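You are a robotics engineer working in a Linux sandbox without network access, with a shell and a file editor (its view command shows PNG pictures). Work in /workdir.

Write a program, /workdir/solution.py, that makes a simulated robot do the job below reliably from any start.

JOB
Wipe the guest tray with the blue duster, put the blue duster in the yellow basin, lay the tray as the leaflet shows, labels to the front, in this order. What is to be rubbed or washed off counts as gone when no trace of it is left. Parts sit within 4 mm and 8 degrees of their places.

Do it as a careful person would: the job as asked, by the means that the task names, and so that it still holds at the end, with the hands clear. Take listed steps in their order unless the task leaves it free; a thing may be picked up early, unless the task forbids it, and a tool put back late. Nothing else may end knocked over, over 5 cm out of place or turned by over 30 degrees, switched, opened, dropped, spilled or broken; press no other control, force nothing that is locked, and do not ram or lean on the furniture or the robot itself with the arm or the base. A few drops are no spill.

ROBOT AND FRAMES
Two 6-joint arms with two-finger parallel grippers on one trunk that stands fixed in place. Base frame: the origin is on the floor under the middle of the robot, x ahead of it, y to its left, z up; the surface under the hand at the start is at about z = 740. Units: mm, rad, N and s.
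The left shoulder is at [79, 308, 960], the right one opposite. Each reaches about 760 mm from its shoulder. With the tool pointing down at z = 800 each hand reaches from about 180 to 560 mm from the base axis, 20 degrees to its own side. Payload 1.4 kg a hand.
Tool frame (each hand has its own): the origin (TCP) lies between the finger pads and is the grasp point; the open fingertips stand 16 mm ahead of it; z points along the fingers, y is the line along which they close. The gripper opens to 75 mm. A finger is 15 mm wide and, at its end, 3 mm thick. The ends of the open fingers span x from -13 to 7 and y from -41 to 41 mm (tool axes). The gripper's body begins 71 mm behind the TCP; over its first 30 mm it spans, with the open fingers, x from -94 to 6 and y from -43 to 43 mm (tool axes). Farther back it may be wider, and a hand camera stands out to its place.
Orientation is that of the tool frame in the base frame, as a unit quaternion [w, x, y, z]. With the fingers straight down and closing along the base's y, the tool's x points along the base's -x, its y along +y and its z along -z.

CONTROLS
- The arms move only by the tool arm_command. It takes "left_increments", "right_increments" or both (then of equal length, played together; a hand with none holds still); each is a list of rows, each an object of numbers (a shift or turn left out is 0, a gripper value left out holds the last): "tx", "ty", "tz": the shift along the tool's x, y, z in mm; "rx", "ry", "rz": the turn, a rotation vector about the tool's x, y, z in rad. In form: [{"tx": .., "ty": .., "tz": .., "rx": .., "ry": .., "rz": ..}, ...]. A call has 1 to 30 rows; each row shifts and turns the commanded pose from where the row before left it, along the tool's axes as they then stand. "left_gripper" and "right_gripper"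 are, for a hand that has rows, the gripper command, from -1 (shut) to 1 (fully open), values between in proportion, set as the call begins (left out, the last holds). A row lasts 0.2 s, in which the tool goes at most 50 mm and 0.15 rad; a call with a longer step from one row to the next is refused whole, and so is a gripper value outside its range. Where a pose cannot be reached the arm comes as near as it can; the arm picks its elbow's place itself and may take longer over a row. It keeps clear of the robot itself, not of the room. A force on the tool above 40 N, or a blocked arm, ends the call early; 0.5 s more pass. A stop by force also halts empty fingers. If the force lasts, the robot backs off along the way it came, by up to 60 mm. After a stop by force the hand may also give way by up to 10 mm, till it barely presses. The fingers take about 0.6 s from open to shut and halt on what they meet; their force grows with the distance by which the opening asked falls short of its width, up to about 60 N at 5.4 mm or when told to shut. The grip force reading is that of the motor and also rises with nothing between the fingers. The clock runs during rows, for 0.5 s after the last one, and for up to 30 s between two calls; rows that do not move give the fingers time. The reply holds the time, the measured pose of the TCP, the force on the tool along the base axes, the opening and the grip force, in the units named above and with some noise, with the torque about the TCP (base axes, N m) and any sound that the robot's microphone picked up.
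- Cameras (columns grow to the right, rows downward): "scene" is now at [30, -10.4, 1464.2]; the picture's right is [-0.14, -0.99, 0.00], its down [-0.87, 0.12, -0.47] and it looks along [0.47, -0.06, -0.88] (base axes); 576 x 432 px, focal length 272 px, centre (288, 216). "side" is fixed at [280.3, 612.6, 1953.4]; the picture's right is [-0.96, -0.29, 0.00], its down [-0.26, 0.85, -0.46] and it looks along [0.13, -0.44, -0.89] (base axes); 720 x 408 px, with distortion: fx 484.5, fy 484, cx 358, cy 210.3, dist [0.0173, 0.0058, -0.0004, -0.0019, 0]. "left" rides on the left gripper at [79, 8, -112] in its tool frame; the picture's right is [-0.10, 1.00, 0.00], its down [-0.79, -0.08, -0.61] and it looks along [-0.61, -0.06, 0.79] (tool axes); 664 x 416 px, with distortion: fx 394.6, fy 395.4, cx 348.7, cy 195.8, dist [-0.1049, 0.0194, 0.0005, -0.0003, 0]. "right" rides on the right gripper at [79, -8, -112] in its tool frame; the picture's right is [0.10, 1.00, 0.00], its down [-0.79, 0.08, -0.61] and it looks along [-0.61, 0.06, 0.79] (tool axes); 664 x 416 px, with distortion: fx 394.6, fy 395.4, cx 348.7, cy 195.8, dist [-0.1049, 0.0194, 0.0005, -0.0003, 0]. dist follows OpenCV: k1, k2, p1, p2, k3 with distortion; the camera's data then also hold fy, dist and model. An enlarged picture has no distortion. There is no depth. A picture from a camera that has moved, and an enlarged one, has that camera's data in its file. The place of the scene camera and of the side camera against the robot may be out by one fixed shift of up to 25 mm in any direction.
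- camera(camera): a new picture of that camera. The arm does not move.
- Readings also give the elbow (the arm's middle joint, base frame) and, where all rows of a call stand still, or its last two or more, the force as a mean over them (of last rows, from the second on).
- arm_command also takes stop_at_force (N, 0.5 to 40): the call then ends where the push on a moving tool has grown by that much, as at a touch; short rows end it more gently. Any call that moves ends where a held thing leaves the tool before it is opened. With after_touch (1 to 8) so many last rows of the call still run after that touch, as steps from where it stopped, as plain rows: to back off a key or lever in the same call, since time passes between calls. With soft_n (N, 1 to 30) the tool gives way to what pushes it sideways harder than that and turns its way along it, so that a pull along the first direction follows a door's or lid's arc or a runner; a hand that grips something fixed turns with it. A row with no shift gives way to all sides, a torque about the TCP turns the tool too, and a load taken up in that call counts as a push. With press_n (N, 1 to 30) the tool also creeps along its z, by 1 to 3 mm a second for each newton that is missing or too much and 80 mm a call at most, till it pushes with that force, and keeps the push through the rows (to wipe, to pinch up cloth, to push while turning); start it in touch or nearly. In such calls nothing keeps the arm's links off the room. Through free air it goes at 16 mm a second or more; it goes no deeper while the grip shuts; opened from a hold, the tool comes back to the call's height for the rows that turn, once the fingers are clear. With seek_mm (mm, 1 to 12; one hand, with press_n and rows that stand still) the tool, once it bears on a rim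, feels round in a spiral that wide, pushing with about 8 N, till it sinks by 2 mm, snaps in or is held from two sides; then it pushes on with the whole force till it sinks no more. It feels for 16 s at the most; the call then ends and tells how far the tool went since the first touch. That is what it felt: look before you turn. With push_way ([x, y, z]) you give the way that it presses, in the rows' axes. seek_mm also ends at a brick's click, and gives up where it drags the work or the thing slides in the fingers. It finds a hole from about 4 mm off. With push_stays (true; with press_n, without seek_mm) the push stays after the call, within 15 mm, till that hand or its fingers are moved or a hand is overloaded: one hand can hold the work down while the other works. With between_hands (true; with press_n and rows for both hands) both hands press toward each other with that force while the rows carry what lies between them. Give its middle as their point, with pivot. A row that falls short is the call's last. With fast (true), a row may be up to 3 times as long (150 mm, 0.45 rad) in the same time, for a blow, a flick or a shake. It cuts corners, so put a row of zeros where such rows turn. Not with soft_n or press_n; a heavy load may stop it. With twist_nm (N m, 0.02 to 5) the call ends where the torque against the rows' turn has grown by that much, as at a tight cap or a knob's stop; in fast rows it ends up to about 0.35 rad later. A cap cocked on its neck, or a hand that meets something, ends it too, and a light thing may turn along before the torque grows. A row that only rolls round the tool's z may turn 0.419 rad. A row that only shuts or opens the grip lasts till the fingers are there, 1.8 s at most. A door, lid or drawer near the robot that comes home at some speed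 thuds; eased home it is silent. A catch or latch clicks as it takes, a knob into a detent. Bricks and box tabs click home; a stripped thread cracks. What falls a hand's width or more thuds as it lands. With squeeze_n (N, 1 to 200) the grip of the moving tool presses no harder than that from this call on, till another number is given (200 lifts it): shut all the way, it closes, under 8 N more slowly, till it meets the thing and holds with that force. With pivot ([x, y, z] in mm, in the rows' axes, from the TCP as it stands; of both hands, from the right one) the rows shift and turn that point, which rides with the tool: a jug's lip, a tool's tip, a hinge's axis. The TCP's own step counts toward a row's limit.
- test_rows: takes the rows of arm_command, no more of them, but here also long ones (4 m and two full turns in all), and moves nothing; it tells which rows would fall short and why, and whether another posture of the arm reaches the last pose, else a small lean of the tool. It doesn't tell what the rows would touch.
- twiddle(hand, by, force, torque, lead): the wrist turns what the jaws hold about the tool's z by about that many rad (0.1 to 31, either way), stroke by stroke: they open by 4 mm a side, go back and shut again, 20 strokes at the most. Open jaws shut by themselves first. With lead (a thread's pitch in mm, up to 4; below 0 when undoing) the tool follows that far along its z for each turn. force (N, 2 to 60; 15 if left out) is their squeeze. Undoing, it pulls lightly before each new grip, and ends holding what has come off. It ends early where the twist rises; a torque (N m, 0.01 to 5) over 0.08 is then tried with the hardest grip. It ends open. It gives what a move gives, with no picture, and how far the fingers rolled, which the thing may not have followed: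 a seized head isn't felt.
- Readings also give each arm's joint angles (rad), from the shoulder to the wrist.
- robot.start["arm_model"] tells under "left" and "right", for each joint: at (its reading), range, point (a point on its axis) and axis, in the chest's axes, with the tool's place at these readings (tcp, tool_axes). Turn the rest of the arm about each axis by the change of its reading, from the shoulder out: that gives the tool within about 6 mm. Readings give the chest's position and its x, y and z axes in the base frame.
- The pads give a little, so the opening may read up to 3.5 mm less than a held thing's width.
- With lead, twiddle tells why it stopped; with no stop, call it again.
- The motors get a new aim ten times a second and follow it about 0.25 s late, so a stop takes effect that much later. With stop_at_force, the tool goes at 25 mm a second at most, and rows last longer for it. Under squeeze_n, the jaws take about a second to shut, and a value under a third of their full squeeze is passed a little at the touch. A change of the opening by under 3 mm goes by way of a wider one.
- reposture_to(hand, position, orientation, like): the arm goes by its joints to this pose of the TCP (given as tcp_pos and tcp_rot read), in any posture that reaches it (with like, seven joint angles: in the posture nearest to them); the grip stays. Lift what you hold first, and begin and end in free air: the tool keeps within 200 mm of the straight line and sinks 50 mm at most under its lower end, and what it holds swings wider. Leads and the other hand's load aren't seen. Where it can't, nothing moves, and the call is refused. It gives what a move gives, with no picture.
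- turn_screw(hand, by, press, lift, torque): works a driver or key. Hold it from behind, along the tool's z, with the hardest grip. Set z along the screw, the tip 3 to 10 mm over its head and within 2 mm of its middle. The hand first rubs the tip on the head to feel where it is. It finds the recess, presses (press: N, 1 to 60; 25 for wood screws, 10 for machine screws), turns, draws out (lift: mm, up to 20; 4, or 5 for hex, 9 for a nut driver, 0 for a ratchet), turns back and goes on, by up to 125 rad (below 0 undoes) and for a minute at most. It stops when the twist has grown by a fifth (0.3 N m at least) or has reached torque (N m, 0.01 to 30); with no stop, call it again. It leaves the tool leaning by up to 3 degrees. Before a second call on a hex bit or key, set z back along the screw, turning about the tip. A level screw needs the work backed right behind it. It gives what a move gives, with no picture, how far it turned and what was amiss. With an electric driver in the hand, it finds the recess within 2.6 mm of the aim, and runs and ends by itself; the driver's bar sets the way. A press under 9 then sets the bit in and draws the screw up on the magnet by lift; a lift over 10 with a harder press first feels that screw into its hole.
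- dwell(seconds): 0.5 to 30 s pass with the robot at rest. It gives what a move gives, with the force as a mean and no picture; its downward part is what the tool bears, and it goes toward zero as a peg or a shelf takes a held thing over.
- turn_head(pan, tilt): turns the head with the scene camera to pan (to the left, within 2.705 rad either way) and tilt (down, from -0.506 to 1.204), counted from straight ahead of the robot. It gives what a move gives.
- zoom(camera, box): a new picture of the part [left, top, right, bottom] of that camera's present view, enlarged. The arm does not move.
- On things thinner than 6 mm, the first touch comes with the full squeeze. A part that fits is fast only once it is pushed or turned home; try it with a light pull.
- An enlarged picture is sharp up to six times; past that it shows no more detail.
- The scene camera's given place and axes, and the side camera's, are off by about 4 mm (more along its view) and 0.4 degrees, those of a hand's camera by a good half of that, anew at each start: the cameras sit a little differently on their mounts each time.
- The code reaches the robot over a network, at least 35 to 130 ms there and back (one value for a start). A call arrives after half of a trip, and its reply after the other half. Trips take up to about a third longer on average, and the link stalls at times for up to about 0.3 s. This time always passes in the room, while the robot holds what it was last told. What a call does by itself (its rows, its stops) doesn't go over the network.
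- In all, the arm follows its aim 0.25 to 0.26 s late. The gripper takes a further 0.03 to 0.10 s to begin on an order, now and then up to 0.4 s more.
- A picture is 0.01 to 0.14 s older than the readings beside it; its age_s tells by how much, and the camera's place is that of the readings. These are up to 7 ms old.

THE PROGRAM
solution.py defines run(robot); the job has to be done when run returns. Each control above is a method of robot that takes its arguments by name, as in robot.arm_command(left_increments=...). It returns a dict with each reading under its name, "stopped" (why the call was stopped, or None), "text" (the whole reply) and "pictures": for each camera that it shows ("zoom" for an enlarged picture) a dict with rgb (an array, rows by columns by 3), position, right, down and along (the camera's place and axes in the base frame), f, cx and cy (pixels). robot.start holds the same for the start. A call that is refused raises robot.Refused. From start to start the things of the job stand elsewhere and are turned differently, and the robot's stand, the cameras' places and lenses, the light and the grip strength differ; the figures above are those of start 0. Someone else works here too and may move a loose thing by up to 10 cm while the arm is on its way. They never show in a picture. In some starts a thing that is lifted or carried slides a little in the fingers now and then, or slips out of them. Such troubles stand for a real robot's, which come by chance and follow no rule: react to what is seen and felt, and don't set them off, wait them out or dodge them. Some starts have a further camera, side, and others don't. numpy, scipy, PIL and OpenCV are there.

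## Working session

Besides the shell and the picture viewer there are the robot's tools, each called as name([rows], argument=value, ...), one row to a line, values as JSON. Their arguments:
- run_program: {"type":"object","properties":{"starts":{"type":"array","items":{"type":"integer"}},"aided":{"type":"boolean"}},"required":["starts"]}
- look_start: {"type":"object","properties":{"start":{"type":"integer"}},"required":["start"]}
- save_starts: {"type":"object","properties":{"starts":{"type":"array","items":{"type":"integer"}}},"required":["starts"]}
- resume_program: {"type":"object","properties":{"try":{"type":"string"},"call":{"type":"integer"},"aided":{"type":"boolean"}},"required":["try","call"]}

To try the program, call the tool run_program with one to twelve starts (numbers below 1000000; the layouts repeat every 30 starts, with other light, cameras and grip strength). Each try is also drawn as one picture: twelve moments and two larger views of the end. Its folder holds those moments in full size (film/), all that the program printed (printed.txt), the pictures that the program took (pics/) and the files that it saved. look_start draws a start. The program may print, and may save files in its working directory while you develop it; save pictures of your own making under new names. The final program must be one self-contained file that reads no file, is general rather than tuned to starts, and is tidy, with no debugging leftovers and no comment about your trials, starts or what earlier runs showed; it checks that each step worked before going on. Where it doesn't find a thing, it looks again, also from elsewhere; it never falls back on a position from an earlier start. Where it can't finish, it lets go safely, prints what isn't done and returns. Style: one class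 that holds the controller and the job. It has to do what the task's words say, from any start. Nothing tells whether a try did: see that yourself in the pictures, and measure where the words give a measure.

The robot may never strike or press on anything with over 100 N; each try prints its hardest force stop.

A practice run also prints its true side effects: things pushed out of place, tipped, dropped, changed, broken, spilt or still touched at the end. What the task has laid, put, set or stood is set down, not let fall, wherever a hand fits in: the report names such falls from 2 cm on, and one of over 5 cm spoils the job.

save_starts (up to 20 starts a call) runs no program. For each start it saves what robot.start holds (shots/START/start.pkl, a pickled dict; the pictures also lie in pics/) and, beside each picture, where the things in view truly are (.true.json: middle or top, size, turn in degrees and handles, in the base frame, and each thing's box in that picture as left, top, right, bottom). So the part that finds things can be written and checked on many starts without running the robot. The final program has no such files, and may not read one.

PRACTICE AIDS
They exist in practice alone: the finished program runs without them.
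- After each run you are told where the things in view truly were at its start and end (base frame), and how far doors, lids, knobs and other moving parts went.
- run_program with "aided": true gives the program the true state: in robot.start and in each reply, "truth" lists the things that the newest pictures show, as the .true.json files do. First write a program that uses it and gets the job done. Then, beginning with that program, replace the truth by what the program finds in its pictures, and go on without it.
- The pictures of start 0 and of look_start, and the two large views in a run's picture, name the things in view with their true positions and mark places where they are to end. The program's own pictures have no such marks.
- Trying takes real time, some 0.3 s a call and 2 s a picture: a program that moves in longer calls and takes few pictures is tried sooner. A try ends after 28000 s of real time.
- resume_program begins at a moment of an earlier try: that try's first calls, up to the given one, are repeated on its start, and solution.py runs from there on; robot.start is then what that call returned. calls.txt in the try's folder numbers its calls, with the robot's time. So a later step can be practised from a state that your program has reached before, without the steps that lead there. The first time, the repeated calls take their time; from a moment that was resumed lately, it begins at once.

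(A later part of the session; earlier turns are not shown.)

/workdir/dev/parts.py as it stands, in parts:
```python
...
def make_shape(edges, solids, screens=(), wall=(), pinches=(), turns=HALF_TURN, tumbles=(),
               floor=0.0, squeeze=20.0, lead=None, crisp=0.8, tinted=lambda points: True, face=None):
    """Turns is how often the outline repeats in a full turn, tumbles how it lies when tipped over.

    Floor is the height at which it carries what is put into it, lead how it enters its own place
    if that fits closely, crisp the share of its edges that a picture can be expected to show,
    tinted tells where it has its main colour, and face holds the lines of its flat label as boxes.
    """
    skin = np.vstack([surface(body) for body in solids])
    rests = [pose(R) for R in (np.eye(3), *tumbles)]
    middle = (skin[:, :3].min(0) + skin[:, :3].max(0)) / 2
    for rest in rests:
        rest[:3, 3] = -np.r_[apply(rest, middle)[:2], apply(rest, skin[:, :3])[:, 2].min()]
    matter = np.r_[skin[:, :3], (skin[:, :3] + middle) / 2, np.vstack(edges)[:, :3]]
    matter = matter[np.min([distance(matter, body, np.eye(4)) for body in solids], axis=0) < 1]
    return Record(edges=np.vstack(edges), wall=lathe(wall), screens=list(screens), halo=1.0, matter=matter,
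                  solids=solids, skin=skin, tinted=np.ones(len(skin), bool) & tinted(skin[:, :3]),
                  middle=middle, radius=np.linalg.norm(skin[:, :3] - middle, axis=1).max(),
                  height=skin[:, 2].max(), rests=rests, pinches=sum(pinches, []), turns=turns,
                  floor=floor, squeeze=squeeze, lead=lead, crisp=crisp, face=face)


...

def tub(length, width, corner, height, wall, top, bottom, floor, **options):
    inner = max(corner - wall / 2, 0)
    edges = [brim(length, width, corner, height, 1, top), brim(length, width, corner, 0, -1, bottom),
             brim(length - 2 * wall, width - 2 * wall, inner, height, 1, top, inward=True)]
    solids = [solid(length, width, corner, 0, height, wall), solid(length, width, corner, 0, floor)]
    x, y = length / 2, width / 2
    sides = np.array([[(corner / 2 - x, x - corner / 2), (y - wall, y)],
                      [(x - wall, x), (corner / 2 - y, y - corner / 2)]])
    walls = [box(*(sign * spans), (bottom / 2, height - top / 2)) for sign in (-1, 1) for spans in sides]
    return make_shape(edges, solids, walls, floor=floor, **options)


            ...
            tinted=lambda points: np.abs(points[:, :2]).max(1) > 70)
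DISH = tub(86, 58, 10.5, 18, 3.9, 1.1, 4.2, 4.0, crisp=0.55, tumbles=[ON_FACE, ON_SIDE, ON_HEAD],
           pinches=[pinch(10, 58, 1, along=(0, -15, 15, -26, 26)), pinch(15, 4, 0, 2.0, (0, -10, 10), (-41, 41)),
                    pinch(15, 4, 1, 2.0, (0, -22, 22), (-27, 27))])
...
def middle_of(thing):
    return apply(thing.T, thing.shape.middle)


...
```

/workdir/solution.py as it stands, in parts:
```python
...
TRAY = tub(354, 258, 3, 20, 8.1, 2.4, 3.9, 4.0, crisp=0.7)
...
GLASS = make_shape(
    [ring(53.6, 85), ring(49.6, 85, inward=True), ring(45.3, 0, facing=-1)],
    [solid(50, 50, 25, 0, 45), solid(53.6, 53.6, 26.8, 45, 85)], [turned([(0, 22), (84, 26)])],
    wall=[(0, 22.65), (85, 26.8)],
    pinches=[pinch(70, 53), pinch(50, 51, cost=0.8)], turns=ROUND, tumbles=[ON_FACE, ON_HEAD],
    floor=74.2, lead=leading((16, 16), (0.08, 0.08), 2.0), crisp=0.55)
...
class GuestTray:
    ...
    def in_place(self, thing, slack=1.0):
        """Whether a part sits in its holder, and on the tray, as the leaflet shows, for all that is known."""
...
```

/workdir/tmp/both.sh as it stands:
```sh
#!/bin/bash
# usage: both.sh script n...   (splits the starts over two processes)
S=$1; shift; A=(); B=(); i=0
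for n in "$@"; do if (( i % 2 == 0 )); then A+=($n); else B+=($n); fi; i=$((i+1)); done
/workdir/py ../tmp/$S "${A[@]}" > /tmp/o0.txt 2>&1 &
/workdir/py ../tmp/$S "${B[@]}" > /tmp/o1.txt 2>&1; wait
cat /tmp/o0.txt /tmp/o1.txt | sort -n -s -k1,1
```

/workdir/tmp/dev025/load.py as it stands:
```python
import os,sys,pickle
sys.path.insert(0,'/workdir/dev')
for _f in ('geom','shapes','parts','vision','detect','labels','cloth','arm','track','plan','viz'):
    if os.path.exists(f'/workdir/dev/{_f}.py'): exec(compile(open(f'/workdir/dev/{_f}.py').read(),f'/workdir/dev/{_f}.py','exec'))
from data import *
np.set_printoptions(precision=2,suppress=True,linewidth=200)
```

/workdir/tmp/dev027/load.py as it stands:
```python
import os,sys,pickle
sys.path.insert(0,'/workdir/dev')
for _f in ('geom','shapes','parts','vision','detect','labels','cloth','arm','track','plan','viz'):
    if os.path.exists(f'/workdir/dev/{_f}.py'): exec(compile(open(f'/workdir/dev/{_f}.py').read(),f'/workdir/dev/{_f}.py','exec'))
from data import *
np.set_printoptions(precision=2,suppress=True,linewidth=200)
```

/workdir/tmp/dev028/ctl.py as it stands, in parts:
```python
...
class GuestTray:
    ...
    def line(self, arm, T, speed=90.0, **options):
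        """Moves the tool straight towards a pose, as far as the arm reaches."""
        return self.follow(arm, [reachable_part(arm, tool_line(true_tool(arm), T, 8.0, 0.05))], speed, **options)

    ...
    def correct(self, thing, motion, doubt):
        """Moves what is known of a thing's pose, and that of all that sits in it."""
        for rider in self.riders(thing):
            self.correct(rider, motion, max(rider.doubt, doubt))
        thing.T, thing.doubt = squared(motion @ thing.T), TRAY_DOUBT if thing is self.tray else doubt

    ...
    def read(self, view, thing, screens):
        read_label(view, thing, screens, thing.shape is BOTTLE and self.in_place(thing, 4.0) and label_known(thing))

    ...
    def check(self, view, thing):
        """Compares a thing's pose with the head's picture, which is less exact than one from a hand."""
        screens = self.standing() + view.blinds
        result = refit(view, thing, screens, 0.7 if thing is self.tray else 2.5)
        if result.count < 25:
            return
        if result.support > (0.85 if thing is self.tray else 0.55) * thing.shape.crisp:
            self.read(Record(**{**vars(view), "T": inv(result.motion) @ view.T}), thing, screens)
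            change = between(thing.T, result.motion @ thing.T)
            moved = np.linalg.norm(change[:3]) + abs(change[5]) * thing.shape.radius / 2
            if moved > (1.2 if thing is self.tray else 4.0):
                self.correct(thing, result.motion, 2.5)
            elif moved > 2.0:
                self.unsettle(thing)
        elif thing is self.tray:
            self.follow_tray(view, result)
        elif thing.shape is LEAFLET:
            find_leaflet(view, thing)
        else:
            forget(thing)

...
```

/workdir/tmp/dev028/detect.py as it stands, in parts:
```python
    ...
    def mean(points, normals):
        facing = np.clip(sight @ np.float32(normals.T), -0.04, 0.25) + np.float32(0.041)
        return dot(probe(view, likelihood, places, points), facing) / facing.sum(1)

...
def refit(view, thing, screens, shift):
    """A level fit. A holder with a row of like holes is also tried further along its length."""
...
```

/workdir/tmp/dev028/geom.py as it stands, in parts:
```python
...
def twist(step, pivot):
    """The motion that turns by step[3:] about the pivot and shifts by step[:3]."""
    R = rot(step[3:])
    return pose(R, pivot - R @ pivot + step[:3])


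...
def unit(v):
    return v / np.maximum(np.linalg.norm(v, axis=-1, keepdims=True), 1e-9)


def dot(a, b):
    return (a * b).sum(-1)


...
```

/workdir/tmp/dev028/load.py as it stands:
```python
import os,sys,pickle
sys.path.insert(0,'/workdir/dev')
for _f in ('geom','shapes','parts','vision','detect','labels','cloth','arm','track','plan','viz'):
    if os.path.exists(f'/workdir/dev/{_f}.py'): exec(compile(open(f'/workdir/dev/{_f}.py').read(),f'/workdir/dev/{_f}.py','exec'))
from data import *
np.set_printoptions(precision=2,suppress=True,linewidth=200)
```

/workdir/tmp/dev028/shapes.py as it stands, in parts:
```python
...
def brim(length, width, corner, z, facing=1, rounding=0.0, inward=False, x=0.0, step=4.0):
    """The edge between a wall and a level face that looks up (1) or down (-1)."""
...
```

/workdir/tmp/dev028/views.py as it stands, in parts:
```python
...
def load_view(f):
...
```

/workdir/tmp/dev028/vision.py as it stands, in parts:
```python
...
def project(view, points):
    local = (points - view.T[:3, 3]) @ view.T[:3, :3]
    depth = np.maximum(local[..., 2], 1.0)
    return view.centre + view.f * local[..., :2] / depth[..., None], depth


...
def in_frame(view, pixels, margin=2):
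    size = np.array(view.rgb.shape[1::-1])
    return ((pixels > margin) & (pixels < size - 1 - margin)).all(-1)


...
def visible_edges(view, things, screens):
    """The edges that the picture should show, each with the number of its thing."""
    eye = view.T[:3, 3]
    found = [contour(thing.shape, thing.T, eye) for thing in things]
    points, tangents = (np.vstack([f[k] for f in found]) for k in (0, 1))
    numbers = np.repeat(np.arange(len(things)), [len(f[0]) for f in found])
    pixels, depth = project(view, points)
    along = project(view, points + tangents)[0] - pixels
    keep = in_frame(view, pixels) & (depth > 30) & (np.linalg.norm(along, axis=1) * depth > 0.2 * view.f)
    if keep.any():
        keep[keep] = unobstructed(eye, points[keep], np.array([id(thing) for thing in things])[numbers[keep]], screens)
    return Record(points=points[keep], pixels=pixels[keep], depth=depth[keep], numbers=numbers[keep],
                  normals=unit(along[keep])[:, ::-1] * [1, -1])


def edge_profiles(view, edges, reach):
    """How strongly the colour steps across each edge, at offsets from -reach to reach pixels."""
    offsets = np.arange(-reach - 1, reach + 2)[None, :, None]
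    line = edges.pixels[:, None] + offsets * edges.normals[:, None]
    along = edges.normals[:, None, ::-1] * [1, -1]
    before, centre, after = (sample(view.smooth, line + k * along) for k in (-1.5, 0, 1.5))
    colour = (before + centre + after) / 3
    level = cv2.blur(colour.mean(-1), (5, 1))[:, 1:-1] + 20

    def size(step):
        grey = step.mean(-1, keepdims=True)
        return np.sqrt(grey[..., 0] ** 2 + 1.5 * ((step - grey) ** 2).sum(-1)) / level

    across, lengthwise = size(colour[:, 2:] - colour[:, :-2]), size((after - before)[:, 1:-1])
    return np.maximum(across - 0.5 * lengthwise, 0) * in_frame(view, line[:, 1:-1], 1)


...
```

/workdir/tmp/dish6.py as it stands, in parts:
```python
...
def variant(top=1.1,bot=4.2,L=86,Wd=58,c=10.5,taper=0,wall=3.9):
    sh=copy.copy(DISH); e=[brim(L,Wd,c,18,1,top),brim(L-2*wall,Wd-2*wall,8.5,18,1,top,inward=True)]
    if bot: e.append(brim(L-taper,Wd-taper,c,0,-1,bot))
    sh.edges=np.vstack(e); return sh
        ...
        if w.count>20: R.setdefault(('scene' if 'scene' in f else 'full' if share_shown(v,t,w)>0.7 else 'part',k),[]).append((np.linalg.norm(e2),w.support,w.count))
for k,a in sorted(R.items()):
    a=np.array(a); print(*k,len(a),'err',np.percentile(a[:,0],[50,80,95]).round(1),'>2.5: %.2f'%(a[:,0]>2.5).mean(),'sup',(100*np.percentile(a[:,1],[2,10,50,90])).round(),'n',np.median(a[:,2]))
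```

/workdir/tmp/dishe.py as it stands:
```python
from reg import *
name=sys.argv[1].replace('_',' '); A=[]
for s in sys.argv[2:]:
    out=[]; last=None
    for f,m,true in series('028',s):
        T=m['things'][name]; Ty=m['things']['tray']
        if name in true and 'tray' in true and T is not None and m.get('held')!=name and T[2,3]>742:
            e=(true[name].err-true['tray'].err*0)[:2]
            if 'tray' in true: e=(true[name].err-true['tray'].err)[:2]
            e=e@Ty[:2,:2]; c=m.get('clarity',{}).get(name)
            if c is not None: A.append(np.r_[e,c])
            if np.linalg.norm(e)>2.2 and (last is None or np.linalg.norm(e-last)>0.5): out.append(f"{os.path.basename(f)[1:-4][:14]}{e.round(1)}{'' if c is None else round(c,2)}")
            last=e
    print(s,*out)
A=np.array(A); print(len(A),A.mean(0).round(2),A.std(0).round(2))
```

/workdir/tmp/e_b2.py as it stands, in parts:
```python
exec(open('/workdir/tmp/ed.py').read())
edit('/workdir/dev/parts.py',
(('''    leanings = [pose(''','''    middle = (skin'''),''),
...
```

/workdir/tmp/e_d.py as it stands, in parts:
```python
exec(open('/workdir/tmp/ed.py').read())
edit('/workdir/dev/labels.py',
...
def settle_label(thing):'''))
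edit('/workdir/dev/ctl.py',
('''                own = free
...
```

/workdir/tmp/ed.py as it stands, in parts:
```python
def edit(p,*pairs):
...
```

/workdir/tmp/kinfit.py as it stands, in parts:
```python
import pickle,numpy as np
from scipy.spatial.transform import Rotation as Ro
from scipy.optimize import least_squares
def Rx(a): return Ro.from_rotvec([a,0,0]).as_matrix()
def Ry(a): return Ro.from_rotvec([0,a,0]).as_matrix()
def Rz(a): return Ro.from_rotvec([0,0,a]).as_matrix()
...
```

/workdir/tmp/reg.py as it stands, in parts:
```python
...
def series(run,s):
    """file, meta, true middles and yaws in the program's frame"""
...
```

```bash
cd /workdir; python3 - <<'EOF'
s=open('tmp/dish6.py').read()
a=s.index('V=dict('); b=s.index('R={}')
s=s[:a]+"""V=dict(a_nobot=(variant(L=85.5,Wd=57.5,wall=3.5,bot=0),0),b_nobotpol=(variant(L=85.5,Wd=57.5,wall=3.5,bot=0),.01),
 c_85=(variant(L=85,Wd=57,wall=3.2,bot=0),0),d_85pol=(variant(L=85,Wd=57,wall=3.2,bot=0),.01),e_taper=(variant(L=85.5,Wd=57.5,wall=3.5,bot=6,taper=3),0),
 f_top15=(variant(top=1.55,L=86,Wd=58,wall=3.6,bot=0),0),g_top05=(variant(top=.5,L=85,Wd=57,wall=3.4,bot=0),0),h_halfpol=(variant(L=85.5,Wd=57.5,wall=3.5,bot=0),.5))
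"""+s[b:]
s=s[:s.index('for k,a in sorted(R')]+"pickle.dump(R,open(f'/workdir/tmp/dishR{sys.argv[1]}.pkl','wb'))\n"
open('tmp/dish6.py','w').write(s)
open('tmp/dish7.py','w').write('''import pickle,numpy as np
A,B=(pickle.load(open(f'/workdir/tmp/dishR{k}.pkl','rb')) for k in (100,101))
for k in sorted(A):
    a=np.array(A[k]+B.get(k,[])); print(*k,len(a),'err',np.percentile(a[:,0],[50,80,95]).round(1),'>2.5: %.2f'%(a[:,0]>2.5).mean(),'sup',(100*np.percentile(a[:,1],[2,10,50,90])).round(),'n',np.median(a[:,2]))
''')
EOF
time tmp/both.sh dish6.py 100 101; python3 tmp/dish7.py
```

```text
full a_nobot 172 err [0.9 1.6 3.5] >2.5: 0.11 sup [43. 50. 62. 72.] n 127.0
full b_nobotpol 173 err [0.9 1.7 3.2] >2.5: 0.12 sup [37. 39. 50. 67.] n 127.0
full c_85 172 err [0.9 2.  3.6] >2.5: 0.13 sup [44. 49. 61. 70.] n 127.0
full d_85pol 172 err [1.  2.1 3.3] >2.5: 0.14 sup [36. 39. 48. 63.] n 127.0
full e_taper 172 err [0.9 1.6 3.5] >2.5: 0.10 sup [43. 49. 62. 72.] n 129.0
full f_top15 170 err [1.1 2.1 3.7] >2.5: 0.15 sup [44. 49. 60. 68.] n 128.0
full g_top05 173 err [0.8 1.4 3.4] >2.5: 0.07 sup [46. 52. 63. 74.] n 128.0
full h_halfpol 173 err [0.9 1.5 3.3] >2.5: 0.09 sup [41. 48. 57. 71.] n 127.0
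part a_nobot 190 err [1.  1.9 6.1] >2.5: 0.16 sup [50. 55. 67. 74.] n 58.0
part b_nobotpol 188 err [0.8 1.5 2.9] >2.5: 0.06 sup [40. 47. 57. 68.] n 59.0
part c_85 190 err [1.  1.9 5. ] >2.5: 0.14 sup [50. 54. 64. 71.] n 58.0
part d_85pol 189 err [0.9 1.6 3.2] >2.5: 0.08 sup [41. 45. 54. 66.] n 58.0
part e_taper 190 err [1.  2.  6.2] >2.5: 0.17 sup [49. 54. 67. 75.] n 58.5
part f_top15 192 err [1.1 2.3 6.3] >2.5: 0.17 sup [49. 55. 66. 72.] n 58.0
part g_top05 188 err [0.9 1.8 6. ] >2.5: 0.14 sup [50. 55. 67. 76.] n 58.0
part h_halfpol 190 err [0.9 1.7 4.6] >2.5: 0.11 sup [49. 53. 63. 71.] n 58.0
scene a_nobot 77 err [0.8 1.  1.6] >2.5: 0.03 sup [53. 59. 72. 78.] n 132.0
scene b_nobotpol 77 err [0.8 1.  1.5] >2.5: 0.01 sup [34. 36. 63. 68.] n 132.0
scene c_85 77 err [0.8 1.  1.5] >2.5: 0.01 sup [49. 56. 68. 73.] n 132.0
scene d_85pol 77 err [0.7 1.1 1.5] >2.5: 0.00 sup [33. 35. 59. 63.] n 132.0
scene e_taper 77 err [0.8 1.  1.6] >2.5: 0.03 sup [53. 59. 72. 78.] n 133.0
scene f_top15 77 err [0.9 1.1 1.8] >2.5: 0.03 sup [49. 52. 67. 73.] n 132.0
scene g_top05 77 err [0.8 1.  1.5] >2.5: 0.04 sup [55. 58. 73. 78.] n 132.0
scene h_halfpol 77 err [0.8 1.  1.5] >2.5: 0.00 sup [49. 54. 69. 75.] n 132.0
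real	0m41.600s
user	1m12.127s
sys	0m1.757s
```

```bash
cd /workdir; ./py ../tmp/dishe.py soap_dish 109 102 | cut -c1-1800; grep -n "v18[0-6]\|v22[0-9]\|v19[4-9]" runs/028_start109/trace.txt | cut -c1-170 | head -40; python3 tmp/tr.py 028 109 | tail -32 | cut -c1-200
```

```text
109 058_left_vanit[1.5 4.1]1.22 180_left_bottl[-0.9  2. ]1.19 181_left_soap_[-1.3  3. ]0.83 184_left_soap_[3.9 3.2]0.86 185_left_soap[2.8 3.2]0.66
102 158_right_back[-0.1  3.3]1.07 176_right_fron[3.2 2.8]1.09 181_left_showe[3.3 4.1]0.76 186_right_soap[3.3 0.5]1.18
159 [0.29 0.13 1.05] [0.97 1.42 0.18]
1116:  look v180_left_bottle_stand <sup 0.82 n743 [ 0.1 -0.2  0.5] [ 1. -3. -1.]>  bottle stand:1.24[-0.5 -0.2] 
1128:  look v181_left_soap_dish <sup 0.68 n1240 [-0.6 -0.2  0.4] [-2. -1. -0.]>  soap dish:0.83[1.  0.4] 
1134:  look v182_left_shampoo <sup 0.73 n936 [0.5 0.1 0.1] [ 0. -4. -1.]>  shampoo:0.99[-0.5 -0.3] 
1146:  look v183_right_soap <sup 0.64 n1209 [ 0.9 -1.2  0.8] [ 2. -3. -1.]>  soap dish:0.85[-1.6 -0.4] soap:1.22[0.1 0. ] back glass:0.46[ 0.4 -0.1] 
1163:  look v184_left_soap_dish <sup 0.68 n1211 [-0.8 -0.3  0.2] [-0. -2. -2.]>  soap dish:0.86[ 1.7 -4.4] 
1171:  look v185_left_soap <sup 0.75 n813 [ 0.8 -0.   0.5] [ 0. -3.  0.]>  soap:1.30[-0.1  0.2] 
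1174:  look v186_left_soap <sup 0.71 n392 [ 0.4 -0.5 -0.1] [ 1.  0. -1.]>  soap:1.27[-0.1 -0. ] 
1223:  look v194_left_soap <sup 0.75 n402 [-0.4 -0.   0.9] [ 0.  1. -0.]>  soap:1.25[-0.1 -0.4] 
1236:  look v195_right_front_cover <sup 0.88 n100 [-0.2 -1.1  0.7] [-1. -2. -3.]>  front cover:1.07[-0.6 -0.2] 
1238:  look v196_right_front_cover <sup 0.85 n75 [ 0.2  0.2 -0.3] [1. 1. 0.]>  front cover:1.07[0.8 0. ] 
1245:  look v197_right_front_cover <sup 0.57 n506 [-1.  -0.1  0. ] [1. 2. 0.]>  
1250:  look v198_right_front_cover <sup 0.62 n391 [-0.1 -0.6  0.6] [-1.  0.  1.]>  front cover:0.92[-0.8  1.6] 
1258:  look v199_right_front_cover <sup 0.72 n463 [0.  0.3 1.3] [-1. -3. -0.]>  front cover:1.09[0.4 0.4] 
1373:  look v220_right_front_cover <sup 0.78 n249 [ 0.8 -0.2  0.4] [-1. -3. -1.]>  front cover:1.09[0.  0.2] 
1381:  look v221_right_front_cover <sup 0.68 n617 [ 0.4 -0.5 -1.4] [-1.  3. -1.]>  front glass:1.14[-0.3 -0.6] 
1385:  look v222_right_front_cover <sup 0.73 n727 [-0.5  0.   0.1] [ 2.  1. -1.]>  front glass:1.20[-0.3 -0.3] 
1392:  look v223_right_front_cover <sup 0.71 n521 [-0.1 -0.1  0.2] [1. 0. 1.]>  front glass:1.38[-0.4 -0.1] 
1397:  look v224_right_front_cover <sup 0.72 n705 [-0.3  0.1  0.1] [ 2.  3. -0.]>  front cover:0.94[0. 0.] 
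1405:  look v225_left_bottle_stand <sup 0.81 n771 [-0.5 -0.4  0.4] [ 3. -4. -3.]>  bottle stand:1.26[0.6 0.2] 
1416:  look v226_right_soap_dish <sup 0.67 n1093 [ 0.8 -0.8 -0.3] [ 1. -2. -3.]>  soap dish:0.79[-1.2 -0.9] 
1425:  look v227_left_shampoo <sup 0.80 n436 [-0.1 -0.8  0.3] [-1. -3. -2.]>  shampoo:0.94[-0.5 -0. ] 
1431:  overview v228_scene
653 SOAP DISH: T[nudge L c2.7 w4 op28/24 tilt0] Txv107 OK[-0.6 -1.3 0 ] due [-1.3 0.6] 0.5v107 S 
662 CONDITIONER: T[lay L c0.0 w35 op59/55 tilt0] P[lay] E OK[0.7 0.4 0 ] due [1.2 0.3] 0.1v115 
704 SHOWER GEL: T[lay L c0.9 w35 op59/55 tilt10] P[lay] E OK[1.8 1.3 0 ] due [0.5 0 ] 0.1v125 
764 SHAMPOO: T[lay L c0.0 w35 op59/55 tilt0] P[lay] E OK[0.5 0.5 0 ] due [2 0.5] 0.3v132 
805 BODY LOTION: T[lay L c2.2 w24 op48/36 tilt10] P[lay] E OK[1.3 1 0 ] due [-2.3 -0.2] 0.5v142 S 
878 SOAP: T[lay L c2.4 w58 op75/64 tilt5] P[lay] P[lay] P[aside] NOT[-218.9 -76.2 -8 ] due [-73.7 218.9] 59.0v153 
941 BOTTLE STAND: T[nudge L c7.1 w52 op75/72 tilt30] Txv154 OK[-0.4 0.1 0 ] due [0.1 0.4] 1.7v154 
947 SOAP: T[lay L c2.6 w38 op62/50 tilt10] P[lay] NOT[ 1 -1.6 0 ] due [ 3.1 -0.1] 0.0v160 
984 SOAP: OK[ 1 -1.6 0 ] due [ 3.1 -0.1] 0.0v160 
986 BACK GLASS: T[aside R c7.0 w53 op75/73 tilt60] P[aside] NOT[-157.7 -216.1 -8 ] due [-214.8 155.6] 0.2v164 
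1011 BACK GLASS: T[lay R c0.0 w53 op75/73 tilt5] P[lay] E OK[0.2 2.1 0 ] due [0.1 0.9] 0.9v171 
1053 SOAP: T[aside L c11.4 w38 op52/58 tilt3] Txv172 OK[ 0.6 -1.5 0 ] due [ 2.9 -0.2] 0.3v172 
1064 FRONT GLASS: T[lay R c0.0 w53 op75/73 tilt5] P[lay] E OK[1.6 0.6 0 ] due [ 1.6 -1.1] 1.8v179 
1108 BOTTLE STAND: T[nudge L c6.7 w52 op75/72 tilt25] Txv180 OK[-0.7 -0.2 0 ] due [-0.2 0.7] 1.6v180 
1119 SOAP DISH: V NOT[-1.4 8 0 ] due [8 1.4] 0.4v181 
1131 SHAMPOO: T[lay L c0.0 w35 op59/55 tilt5] Txv182 OK[1.2 0.6 0 ] due [ 2.5 -0.4] 2.6v182 
1138 SOAP: T[lay R c9.0 w58 op66/75 tilt20] Txv183 OK[ 0.4 -3.2 -0 ] due [3.4 0.2] 0.8v183 
1150 SHAMPOO: OK[1.1 0.5 0 ] due [ 3 -0.1] 2.5v183 
1152 SOAP DISH: V NOT[3.8 8.2 0 ] due [ 8.2 -3.8] 0.5v184 
1166 SOAP: T[aside L c10.5 w38 op52/58 tilt0] P[aside] NOT[-180 -69.4 -8 ] due [-62.9 176.5] 179.5v188 
1192 SOAP: T[lay L c3.0 w38 op62/44 tilt0] P[lay] OK[ 1 -2.2 0 ] due [ 2.4 -0.4] 0.5v194 
1227 SOAP DISH: T[aside R c6.9 w59 op75/75 tilt40] P[aside] NOT[-0.5 4.5 0 ] due [4.5 0.6] 0.4v198 
1253 SOAP DISH: T[aside R c4.1 w59 op75/75 tilt0] P[aside] NOT[-0.5 4.5 0 ] due [4.5 0.6] 0.4v202 
1275 FRONT GLASS: T[lay R c0.0 w53 op75/73 tilt0] Txv203 OK[ 0.6 0.6 -0 ] due [ 1.1 -0.7] 1.8v203 
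1282 SOAP DISH: T[aside R c4.3 w59 op75/75 tilt0] P[aside] NOT[-0.7 5.4 0 ] due [5.4 0.7] 0.1v207 
1304 SOAP DISH: T[aside R c4.5 w59 op75/75 tilt0] P[aside] NOT[-0.7 5.4 0 ] due [5.4 0.7] 0.1v211 S 
1335 BACK COVER: T[lay R c2.0 w59 op75/75 tilt20] P[lay] E OK[1.9 0.9 0 ] due [ 1.1 -0.8] 0.2v218 
1368 FRONT COVER: T[lay R c0.7 w59 op75/75 tilt0] P[lay] E OK[ 0.3 -0.7 0 ] due [ 0.5 -1.1] 0.1v224 
1400 BOTTLE STAND: T[nudge L c6.1 w52 op75/72 tilt25] Txv225 OK[-1 0.2 0 ] due [0.2 1 ] 1.5v225 
1408 SHAMPOO: OK[0.9 1.1 0 ] due [3.1 0.1] 2.7v225 
1410 SOAP DISH: T[nudge R c13.1 w4 op12/10 tilt25] Txv226 OK[-0 3.6 0 ] due [3.6 0.1] 0.1v226 
1419 SHAMPOO: T[lay L c0.0 w35 op59/55 tilt0] Txv227 OK[0.8 0.7 0 ] due [2.9 0.1] 2.6v227 S
```

```bash
cd /workdir; cat > tmp/e29.py <<'EOF'
exec(open('tmp/ed.py').read())
edit('dev/vision.py',
('''    """The edges that the picture should show, each with the number of its thing."""
''','''    """The edges that the picture should show, each with the number of its thing and its lighter side, if known."""
'''),
("""    return Record(points=points[keep], pixels=pixels[keep], depth=depth[keep], numbers=numbers[keep],
                  normals=unit(along[keep])[:, ::-1] * [1, -1])
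""","""    normals = unit(along[keep])[:, ::-1] * [1, -1]
    outward = (pixels - project(view, np.array([middle_of(thing) for thing in things]))[0][numbers])[keep]
    lighter = np.sign(dot(normals, outward)) * np.array([thing.shape.dark for thing in things])[numbers[keep]]
    return Record(points=points[keep], pixels=pixels[keep], depth=depth[keep], numbers=numbers[keep],
                  normals=normals, lighter=lighter)
"""),
("""    across, lengthwise = size(colour[:, 2:] - colour[:, :-2]), size((after - before)[:, 1:-1])
    return np.maximum(across - 0.5 * lengthwise, 0) * in_frame(view, line[:, 1:-1], 1)
""","""    across, lengthwise = colour[:, 2:] - colour[:, :-2], (after - before)[:, 1:-1]
    likely = np.where(across.mean(-1) * edges.lighter[:, None] < 0, 0.4, 1.0)
    return np.maximum(size(across) - 0.5 * size(lengthwise), 0) * likely * in_frame(view, line[:, 1:-1], 1)
"""))
edit('dev/parts.py',
("""lead=None, crisp=0.8, tinted=lambda points: True, face=None):""","""lead=None, crisp=0.8, dark=False, tinted=lambda points: True, face=None):"""),
("""    tinted tells where it has its main colour, and face holds the lines of its flat label as boxes.
""","""    dark that it darkens inwards at each edge, tinted tells where it has its main colour, and face
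    holds the lines of its flat label as boxes.
"""),
("crisp=crisp, face=face)","crisp=crisp, dark=dark, face=face)"),
("""def tub(length, width, corner, height, wall, top, bottom, floor, **options):
    inner = max(corner - wall / 2, 0)
    edges = [brim(length, width, corner, height, 1, top), brim(length, width, corner, 0, -1, bottom),
""","""def tub(length, width, corner, height, wall, top, bottom, floor, taper=0.0, **options):
    inner = max(corner - wall / 2, 0)
    edges = [brim(length, width, corner, height, 1, top), brim(length - taper, width - taper, corner, 0, -1, bottom),
"""),
("""DISH = tub(86, 58, 10.5, 18, 3.9, 1.1, 4.2, 4.0, crisp=0.55, tumbles=""","""DISH = tub(85.2, 57.2, 10.5, 18, 3.5, 0.5, 6.0, 4.0, 3.0, crisp=0.55, dark=True, tumbles="""))
EOF
python3 tmp/e29.py; ./build.sh dev/debug.py; grep -n "visible_edges\|edge_profiles" dev/*.py | grep -v "^dev/vision"; python3 - <<'EOF'
s=open('/workdir/tmp/dish6.py').read()
a=s.index('V=dict('); b=s.index('R={}')
s=s[:a]+"""def nd(sh):
    sh=copy.copy(sh); sh.dark=False; return sh
V=dict(new=(DISH,0),plain=(nd(DISH),0),t0=(variant(top=0,L=84.8,Wd=56.8,wall=3.4,bot=6,taper=3),0),w38=(variant(top=0.5,L=85.4,Wd=57.4,wall=3.8,bot=6,taper=3),0))
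"""+s[b:]
open('/workdir/tmp/dish6.py','w').write(s)
EOF
tmp/both.sh dish6.py 100 101; python3 tmp/dish7.py; grep -n "DISH" dev/*.py
```

```text
3225 solution.py
dev/viz.py:2:    im=(255*(view.rgb/255)**gamma).astype('u1'); e=visible_edges(view,things,things if screens is None else screens)
full new 172 err [0.8 1.3 2.7] >2.5: 0.06 sup [43. 48. 58. 72.] n 130.5
full plain 173 err [0.8 1.5 3.6] >2.5: 0.09 sup [46. 53. 63. 74.] n 130.0
full t0 172 err [0.8 1.5 2.6] >2.5: 0.05 sup [44. 48. 57. 70.] n 126.5
full w38 173 err [0.8 1.3 2.5] >2.5: 0.05 sup [43. 48. 57. 71.] n 129.0
part new 191 err [0.9 1.6 3.1] >2.5: 0.09 sup [46. 52. 63. 74.] n 59.0
part plain 190 err [1. 2. 6.] >2.5: 0.17 sup [49. 54. 68. 78.] n 59.0
part t0 187 err [0.9 1.6 3.6] >2.5: 0.10 sup [46. 52. 63. 75.] n 57.0
part w38 189 err [0.9 1.7 3.2] >2.5: 0.11 sup [46. 52. 64. 76.] n 59.0
scene new 77 err [0.8 1.  1.5] >2.5: 0.01 sup [51. 53. 68. 77.] n 133.0
scene plain 77 err [0.8 1.  1.5] >2.5: 0.04 sup [56. 59. 73. 79.] n 133.0
scene t0 77 err [0.8 1.  1.5] >2.5: 0.00 sup [51. 54. 66. 77.] n 129.0
scene w38 77 err [0.8 1.1 1.6] >2.5: 0.03 sup [52. 53. 66. 78.] n 133.0
dev/parts.py:91:DISH = tub(85.2, 57.2, 10.5, 18, 3.5, 0.5, 6.0, 4.0, 3.0, crisp=0.55, dark=True, tumbles=[ON_FACE, ON_SIDE, ON_HEAD],
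dev/parts.py:153:    ("soap dish", DISH, "slate", "tray", (-58, -75)),
```

```bash
cd /workdir; cat > tmp/headacc.py <<'EOF'
from reg import *
R={}
for s in sys.argv[1:]:
    S=[x for x in series('028',s) if 'scene' in x[0]]
    for f,m,true in S[-4:]:
        if 'tray' not in true: continue
        v,W,m,st=load_view(f)
        for n,t in true.items():
            th=W[n]
            if th.holder and th.T is not None and th.T[2,3]>742 and np.linalg.norm(t.err)<8:
                r=refit(v,th,v.screens,2.5); e0=(t.err-true['tray'].err)[:2]; d=(r.motion@th.T-th.T)[:2,3]
                if r.count>=25: R.setdefault(n.split()[-1],[]).append((np.linalg.norm(e0),np.linalg.norm(e0+d),np.linalg.norm(d),np.linalg.norm(e0+d/2)))
pickle.dump(R,open(f'/workdir/tmp/ha{sys.argv[1]}.pkl','wb'))
EOF
tmp/both.sh headacc.py $(seq 100 111); python3 - <<'EOF'
import pickle,numpy as np
A,B=(pickle.load(open(f'/workdir/tmp/ha{k}.pkl','rb')) for k in (100,101))
for k in A:
    a=np.array(A[k]+B.get(k,[])); print(k.ljust(12),len(a),*[(n,np.percentile(a[:,i],[50,90,100]).round(1).tolist()) for i,n in enumerate(('est','head','diff','mean'))])
EOF
tmp/both.sh det.py $(seq 0 29) | cut -c1-200 | tail -32
```

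```text
stand        48 ('est', [0.6, 1.0, 1.3]) ('head', [0.7, 1.3, 1.5]) ('diff', [0.6, 1.2, 1.4]) ('mean', [0.6, 0.9, 1.3])
rack         48 ('est', [0.9, 1.4, 1.4]) ('head', [1.3, 1.8, 2.2]) ('diff', [0.9, 1.5, 1.8]) ('mean', [1.0, 1.4, 1.8])
kit          96 ('est', [1.0, 2.0, 2.5]) ('head', [1.0, 1.6, 1.8]) ('diff', [0.8, 1.6, 2.6]) ('mean', [0.9, 1.5, 2.0])
cap          48 ('est', [0.9, 1.6, 2.8]) ('head', [1.0, 1.2, 1.4]) ('diff', [0.7, 1.0, 2.5]) ('mean', [0.8, 1.3, 1.8])
dish         48 ('est', [0.8, 1.5, 1.9]) ('head', [0.8, 1.1, 1.5]) ('diff', [0.8, 1.2, 1.4]) ('mean', [0.8, 1.2, 1.6])
coaster      48 ('est', [0.8, 1.3, 1.4]) ('head', [0.8, 1.3, 1.9]) ('diff', [0.6, 0.9, 1.8]) ('mean', [0.7, 1.2, 1.6])
shampoo      42 ('est', [1.0, 1.9, 2.2]) ('head', [0.9, 1.4, 1.5]) ('diff', [1.0, 1.4, 1.9]) ('mean', [0.7, 1.5, 1.6])
conditioner  44 ('est', [1.0, 1.7, 2.1]) ('head', [0.9, 1.6, 1.9]) ('diff', [1.2, 1.7, 1.8]) ('mean', [0.7, 1.5, 1.7])
gel          44 ('est', [0.9, 1.5, 2.1]) ('head', [0.9, 1.5, 1.8]) ('diff', [1.0, 1.2, 1.8]) ('mean', [0.9, 1.3, 1.6])
lotion       41 ('est', [0.8, 1.5, 1.9]) ('head', [0.9, 1.7, 1.9]) ('diff', [0.8, 1.4, 1.9]) ('mean', [0.9, 1.4, 1.5])
soap         30 ('est', [0.7, 1.5, 1.7]) ('head', [0.7, 1.4, 1.4]) ('diff', [0.7, 1.2, 1.4]) ('mean', [0.6, 1.1, 1.5])
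glass        30 ('est', [0.7, 1.5, 2.4]) ('head', [1.4, 2.9, 3.6]) ('diff', [1.4, 2.2, 3.6]) ('mean', [1.0, 1.8, 2.6])
  File "/workdir/dev/../tmp/det.py", line 6, in survey
    maps=colour_maps(v); find_tray(v,maps,W['tray']); t1=time.time()
                         ~~~~~~~~~^^^^^^^^^^^^^^^^^^
  File "/workdir/dev/detect.py", line 335, in find_tray
    result = fit(picture, [trial], [PLATE], trial.T[:3, 3], prior)
  File "/workdir/dev/vision.py", line 208, in fit
    edges = visible_edges(view, moved, moved + others)
  File "/workdir/dev/vision.py", line 103, in visible_edges
    outward = (pixels - project(view, np.array([middle_of(thing) for thing in things]))[0][numbers])[keep]
                                                ~~~~~~~~~^^^^^^^
  File "/workdir/dev/parts.py", line 183, in middle_of
    return apply(thing.T, thing.shape.middle)
                          ^^^^^^^^^^^^^^^^^^
AttributeError: 'types.SimpleNamespace' object has no attribute 'middle'
Traceback (most recent call last):
  File "/workdir/dev/../tmp/det.py", line 23, in <module>
    v,W,t=survey(s); print(s,round(sum(t)),'missing',[o.name for o in W.values() if o.T is None and o.name!='duster'],*compare(s,W),flush=True)
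          ~~~~~~^^^
  File "/workdir/dev/../tmp/det.py", line 6, in survey
    maps=colour_maps(v); find_tray(v,maps,W['tray']); t1=time.time()
                         ~~~~~~~~~^^^^^^^^^^^^^^^^^^
  File "/workdir/dev/detect.py", line 335, in find_tray
    result = fit(picture, [trial], [PLATE], trial.T[:3, 3], prior)
  File "/workdir/dev/vision.py", line 208, in fit
    edges = visible_edges(view, moved, moved + others)
  File "/workdir/dev/vision.py", line 103, in visible_edges
    outward = (pixels - project(view, np.array([middle_of(thing) for thing in things]))[0][numbers])[keep]
                                                ~~~~~~~~~^^^^^^^
  File "/workdir/dev/parts.py", line 183, in middle_of
    return apply(thing.T, thing.shape.middle)
                          ^^^^^^^^^^^^^^^^^^
AttributeError: 'types.SimpleNamespace' object has no attribute 'middle'
```

```bash
cd /workdir; sed -n 318,345p dev/detect.py; grep -n "shape=Record\|Record(edges" dev/*.py
```

```text
def find_tray(view, maps, tray):
    """Finds the tray and corrects the camera's height and lean, so that it lies on the table."""
    mask = cv2.morphologyEx(cv2.medianBlur(maps["tray"], 3), cv2.MORPH_CLOSE, np.ones((13, 13)))
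    mask = np.dstack([100 + 100 * cv2.pyrUp(mask)] * 3)
    masked = Record(rgb=mask, smooth=mask, T=view.T, f=view.f, centre=view.centre)
    eye, trials = view.T[:3, 3], []
    for T in propose(view, maps["tray"], TRAY, np.eye(4), SEARCH_AREA, 2):
        points, outward = TRAY.edges[:, :3], TRAY.edges[:, 6:9]
        averted = (dot(outward, points) > 0) & (dot(outward, unit(apply(inv(T), eye) - points)) < 0.1)
        rim = Record(edges=TRAY.edges[averted], wall=TRAY.wall, screens=[])
        depth = np.outer(*[np.r_[unit(T[:3, 3] - eye), 0, 0, 0]] * 2)
        trial = Record(T=T)
        for picture, trial.shape, prior in (
                (masked, rim, spread(10, 10, 5, 0.001, 0.001, 0.06) + 25 ** 2 * depth),
                (masked, rim, spread(4, 4, 3, 0.004, 0.004, 0.01) + 12 ** 2 * depth),
                (view, TRAY, spread(1, 1, 1, 0.007, 0.007, 0.003) + 5 ** 2 * depth)):
            result = fit(picture, [trial], [PLATE], trial.T[:3, 3], prior)
            trial.T, trial.support = result.motion @ trial.T, result.support
        trials.append(trial)
    best = max(trials, key=lambda trial: trial.support, default=None)
    if best and best.support > 0.7 * TRAY.crisp:
        lean = twist(np.r_[0, 0, 0, np.cross(best.T[:3, 2], UP)], eye)
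        level = lean @ best.T
        view.T = shifted(lean @ view.T, (TABLE - level[2, 3]) * UP)
        away = level[:2, 1] @ level[:2, 3] > 0
        tray.T = flat(*level[:2, 3], TABLE, heading(level) + (0 if away else np.pi))

dev/detect.py:328:        rim = Record(edges=TRAY.edges[averted], wall=TRAY.wall, screens=[])
dev/parts.py:25:    return Record(edges=np.vstack(edges), wall=lathe(wall), screens=list(screens), halo=1.0, matter=matter,
dev/parts.py:135:PLATE = Record(T=np.eye(4), shape=Record(
```

```bash
cd /workdir; cat > tmp/e29.py <<'EOF'
exec(open('tmp/ed.py').read())
edit('dev/detect.py',
("rim = Record(edges=TRAY.edges[averted], wall=TRAY.wall, screens=[])","""rim = Record(**{**vars(TRAY), "edges": TRAY.edges[averted], "screens": []})"""))
edit('dev/ctl.py',
('''        """Compares a thing's pose with the head's picture, which is less exact than one from a hand."""
''','''        """Compares a thing's pose with the head's picture, which on the tray counts as much as one from a hand."""
'''),
("""            if moved > (1.2 if thing is self.tray else 4.0):
                self.correct(thing, result.motion, 2.5)
            elif moved > 2.0:
""","""            exact = thing.holder and thing.shape is not GLASS and self.in_place(thing, 3.0)
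            if moved > (1.2 if thing is self.tray else 3.0 if exact else 4.0):
                self.correct(thing, result.motion, 2.5)
            elif exact:
                self.correct(thing, twist(change / 2, thing.T[:3, 3]), max(thing.doubt, moved / 2))
            elif moved > 2.0:
"""))
EOF
python3 tmp/e29.py; ./build.sh dev/debug.py; tmp/both.sh det.py $(seq 0 29) | cut -c1-200 | tail -32; grep -n "def between" -A8 dev/geom.py; grep -n "def twist" -A8 dev/geom.py; awk 'length>120' solution.py
```

```text
3228 solution.py
0 3 missing [] shift [3. 0.] scale 0.9999 rms 0.3 []
1 3 missing [] shift [5. 2.] scale 1.0002 rms 0.4 []
2 3 missing [] shift [8. 5.] scale 1.0004 rms 0.5 []
3 4 missing [] shift [-4. -4.] scale 1.0006 rms 0.7 []
4 3 missing [] shift [-1. -4.] scale 0.9999 rms 0.4 []
5 3 missing [] shift [-2.  4.] scale 1.0004 rms 0.4 []
6 3 missing [] shift [2. 9.] scale 1.0000 rms 0.5 []
7 3 missing [] shift [-5.  4.] scale 0.9999 rms 0.4 []
8 4 missing [] shift [-4. -9.] scale 1.0005 rms 0.6 []
9 4 missing [] shift [ 1. -1.] scale 1.0007 rms 0.5 []
10 3 missing [] shift [4. 3.] scale 1.0003 rms 0.4 []
11 3 missing [] shift [-3.  4.] scale 1.0008 rms 0.5 []
12 3 missing ['shampoo'] shift [-2.  7.] scale 1.0003 rms 0.5 []
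13 3 missing [] shift [-4. -6.] scale 1.0002 rms 0.4 []
14 3 missing [] shift [8. 7.] scale 1.0008 rms 0.6 []
15 3 missing [] shift [8. 4.] scale 1.0008 rms 0.5 []
16 4 missing [] shift [ 1. -4.] scale 1.0003 rms 0.5 []
17 4 missing [] shift [-1. -5.] scale 1.0006 rms 0.6 []
18 3 missing [] shift [2. 5.] scale 1.0003 rms 0.5 []
19 3 missing [] shift [ 0. -4.] scale 1.0003 rms 0.5 []
20 3 missing [] shift [5. 6.] scale 1.0002 rms 0.3 []
21 3 missing [] shift [6. 4.] scale 1.0004 rms 0.6 []
22 3 missing ['shampoo', 'body lotion'] shift [3. 2.] scale 1.0002 rms 0.5 []
23 3 missing [] shift [-4.  0.] scale 1.0001 rms 0.5 []
24 3 missing [] shift [ 0. -6.] scale 0.9998 rms 0.5 []
25 3 missing [] shift [-4. -2.] scale 1.0008 rms 0.5 []
26 3 missing [] shift [  2. -10.] scale 1.0001 rms 0.4 []
27 3 missing [] shift [4. 2.] scale 1.0000 rms 0.4 []
28 4 missing [] shift [-9. -7.] scale 1.0013 rms 0.7 []
29 4 missing ['dental kit', 'conditioner'] shift [-0.  5.] scale 1.0000 rms 0.5 []
84:def between(A, B):
85-    """Shift and rotation vector that lead from pose A to pose B, in base axes."""
86-    return np.r_[B[:3, 3] - A[:3, 3], rotvec(B[:3, :3] @ A[:3, :3].T)]
87-
88-
89-def heading(T):
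90-    return np.arctan2(T[1, 0], T[0, 0])
91-
92-
78:def twist(step, pivot):
79-    """The motion that turns by step[3:] about the pivot and shifts by step[:3]."""
80-    R = rot(step[3:])
81-    return pose(R, pivot - R @ pivot + step[:3])
82-
83-
84-def between(A, B):
85-    """Shift and rotation vector that lead from pose A to pose B, in base axes."""
86-    return np.r_[B[:3, 3] - A[:3, 3], rotvec(B[:3, :3] @ A[:3, :3].T)]
        self._robot, self._job, self.start, self.Refused, self.n, self.clock = robot, job, robot.start, robot.Refused, 0, 0
                self.truth = {**(getattr(self, "truth", {}) if kw.get("camera") == "scene" and self.scene else {}), **{t["name"]: t for t in (r["truth"]["things"] if isinstance(r["truth"], dict) else r["truth"])}}
                extra = [l for l in r["text"].split("\n") if not l.startswith(("left", "right", "clock", "chest", "head"))]
                opts = {k: (len(v) if k.endswith("ments") else round(v, 2) if isinstance(v, float) else v) for k, v in kw.items() if k not in ("position", "orientation")}
                log(f"  #{self.n} {r['clock']:.1f}", name[:3], *[f"{k[:7]}={v}" for k, v in opts.items()], "tcp", np.array(r[arm.name + "_tcp_pos"]).round(),
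                    "lag", ((solve_joints(arm.side, arm.command) - q) * 1000).round(), "F", r[arm.name + "_force"], "gap", r[arm.name + "_finger_gap"], r["stopped"] or "", *extra)
            return f"<borrow {v.arm.name} w{v.width:.0f} tilt{np.degrees(np.arccos(np.clip(-v.tool[2, 2], -1, 1))):.0f}>"
            return f"<{v.kind} {v.arm.name} cost {v.cost:.1f} w{v.width:.0f} op{v.opening:.0f}/{v.release:.0f} tilt{np.degrees(np.arccos(np.clip(-v.tool[2, 2], -1, 1))):.0f} to {v.target[:3, 3].round()}>"
    f = keep(view, arm.name + "_" + (arm.held.name if arm.held else sought.name if sought else ""), self.things, tool=true_tool(arm), gap=arm.gap,
             held=arm.held and arm.held.name, grip=arm.grip, truth=self.robot.truth, q=arm.q, clarity=view.clarity, doubts={n: t.doubt for n, t in self.things.items()})
    log("  look", f, _fmt(view.agreement), "" if view.agreement.placed else "UNPLACED", *notes, "DISTURBED" * self.disturbed)
    if hasattr(thing, "name") and (view.f < 600 or r.support < 0.6 * thing.shape.crisp or np.linalg.norm(r.step[:3]) > 2):
    print("marks", len(m), m[np.argsort(-m[:, 2])][:6] * [1, 1, 100] if len(m) < 40 else np.percentile(m[:, 2] * 100, [0, 10, 50, 90, 100]).round())
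        log("   find", *[f"{t.name}:" + ("-" if t.T is None else f"{middle_of(t).round()}{'' if t.T[2, 2] > 0.9999 else ('LEANS' if leans(t.T) else 'LYING') + str((100 * t.T[:3, 2]).round())}") for t in missing])
        log(" LAID" if self.laid(thing) else " NOT LAID", thing.name, m[:3, 3], "due", (thing.T - due_pose(thing))[:2, 3], round(np.degrees(np.abs(wrap(label_turns(thing) - heading(m))).min()), 1))
```

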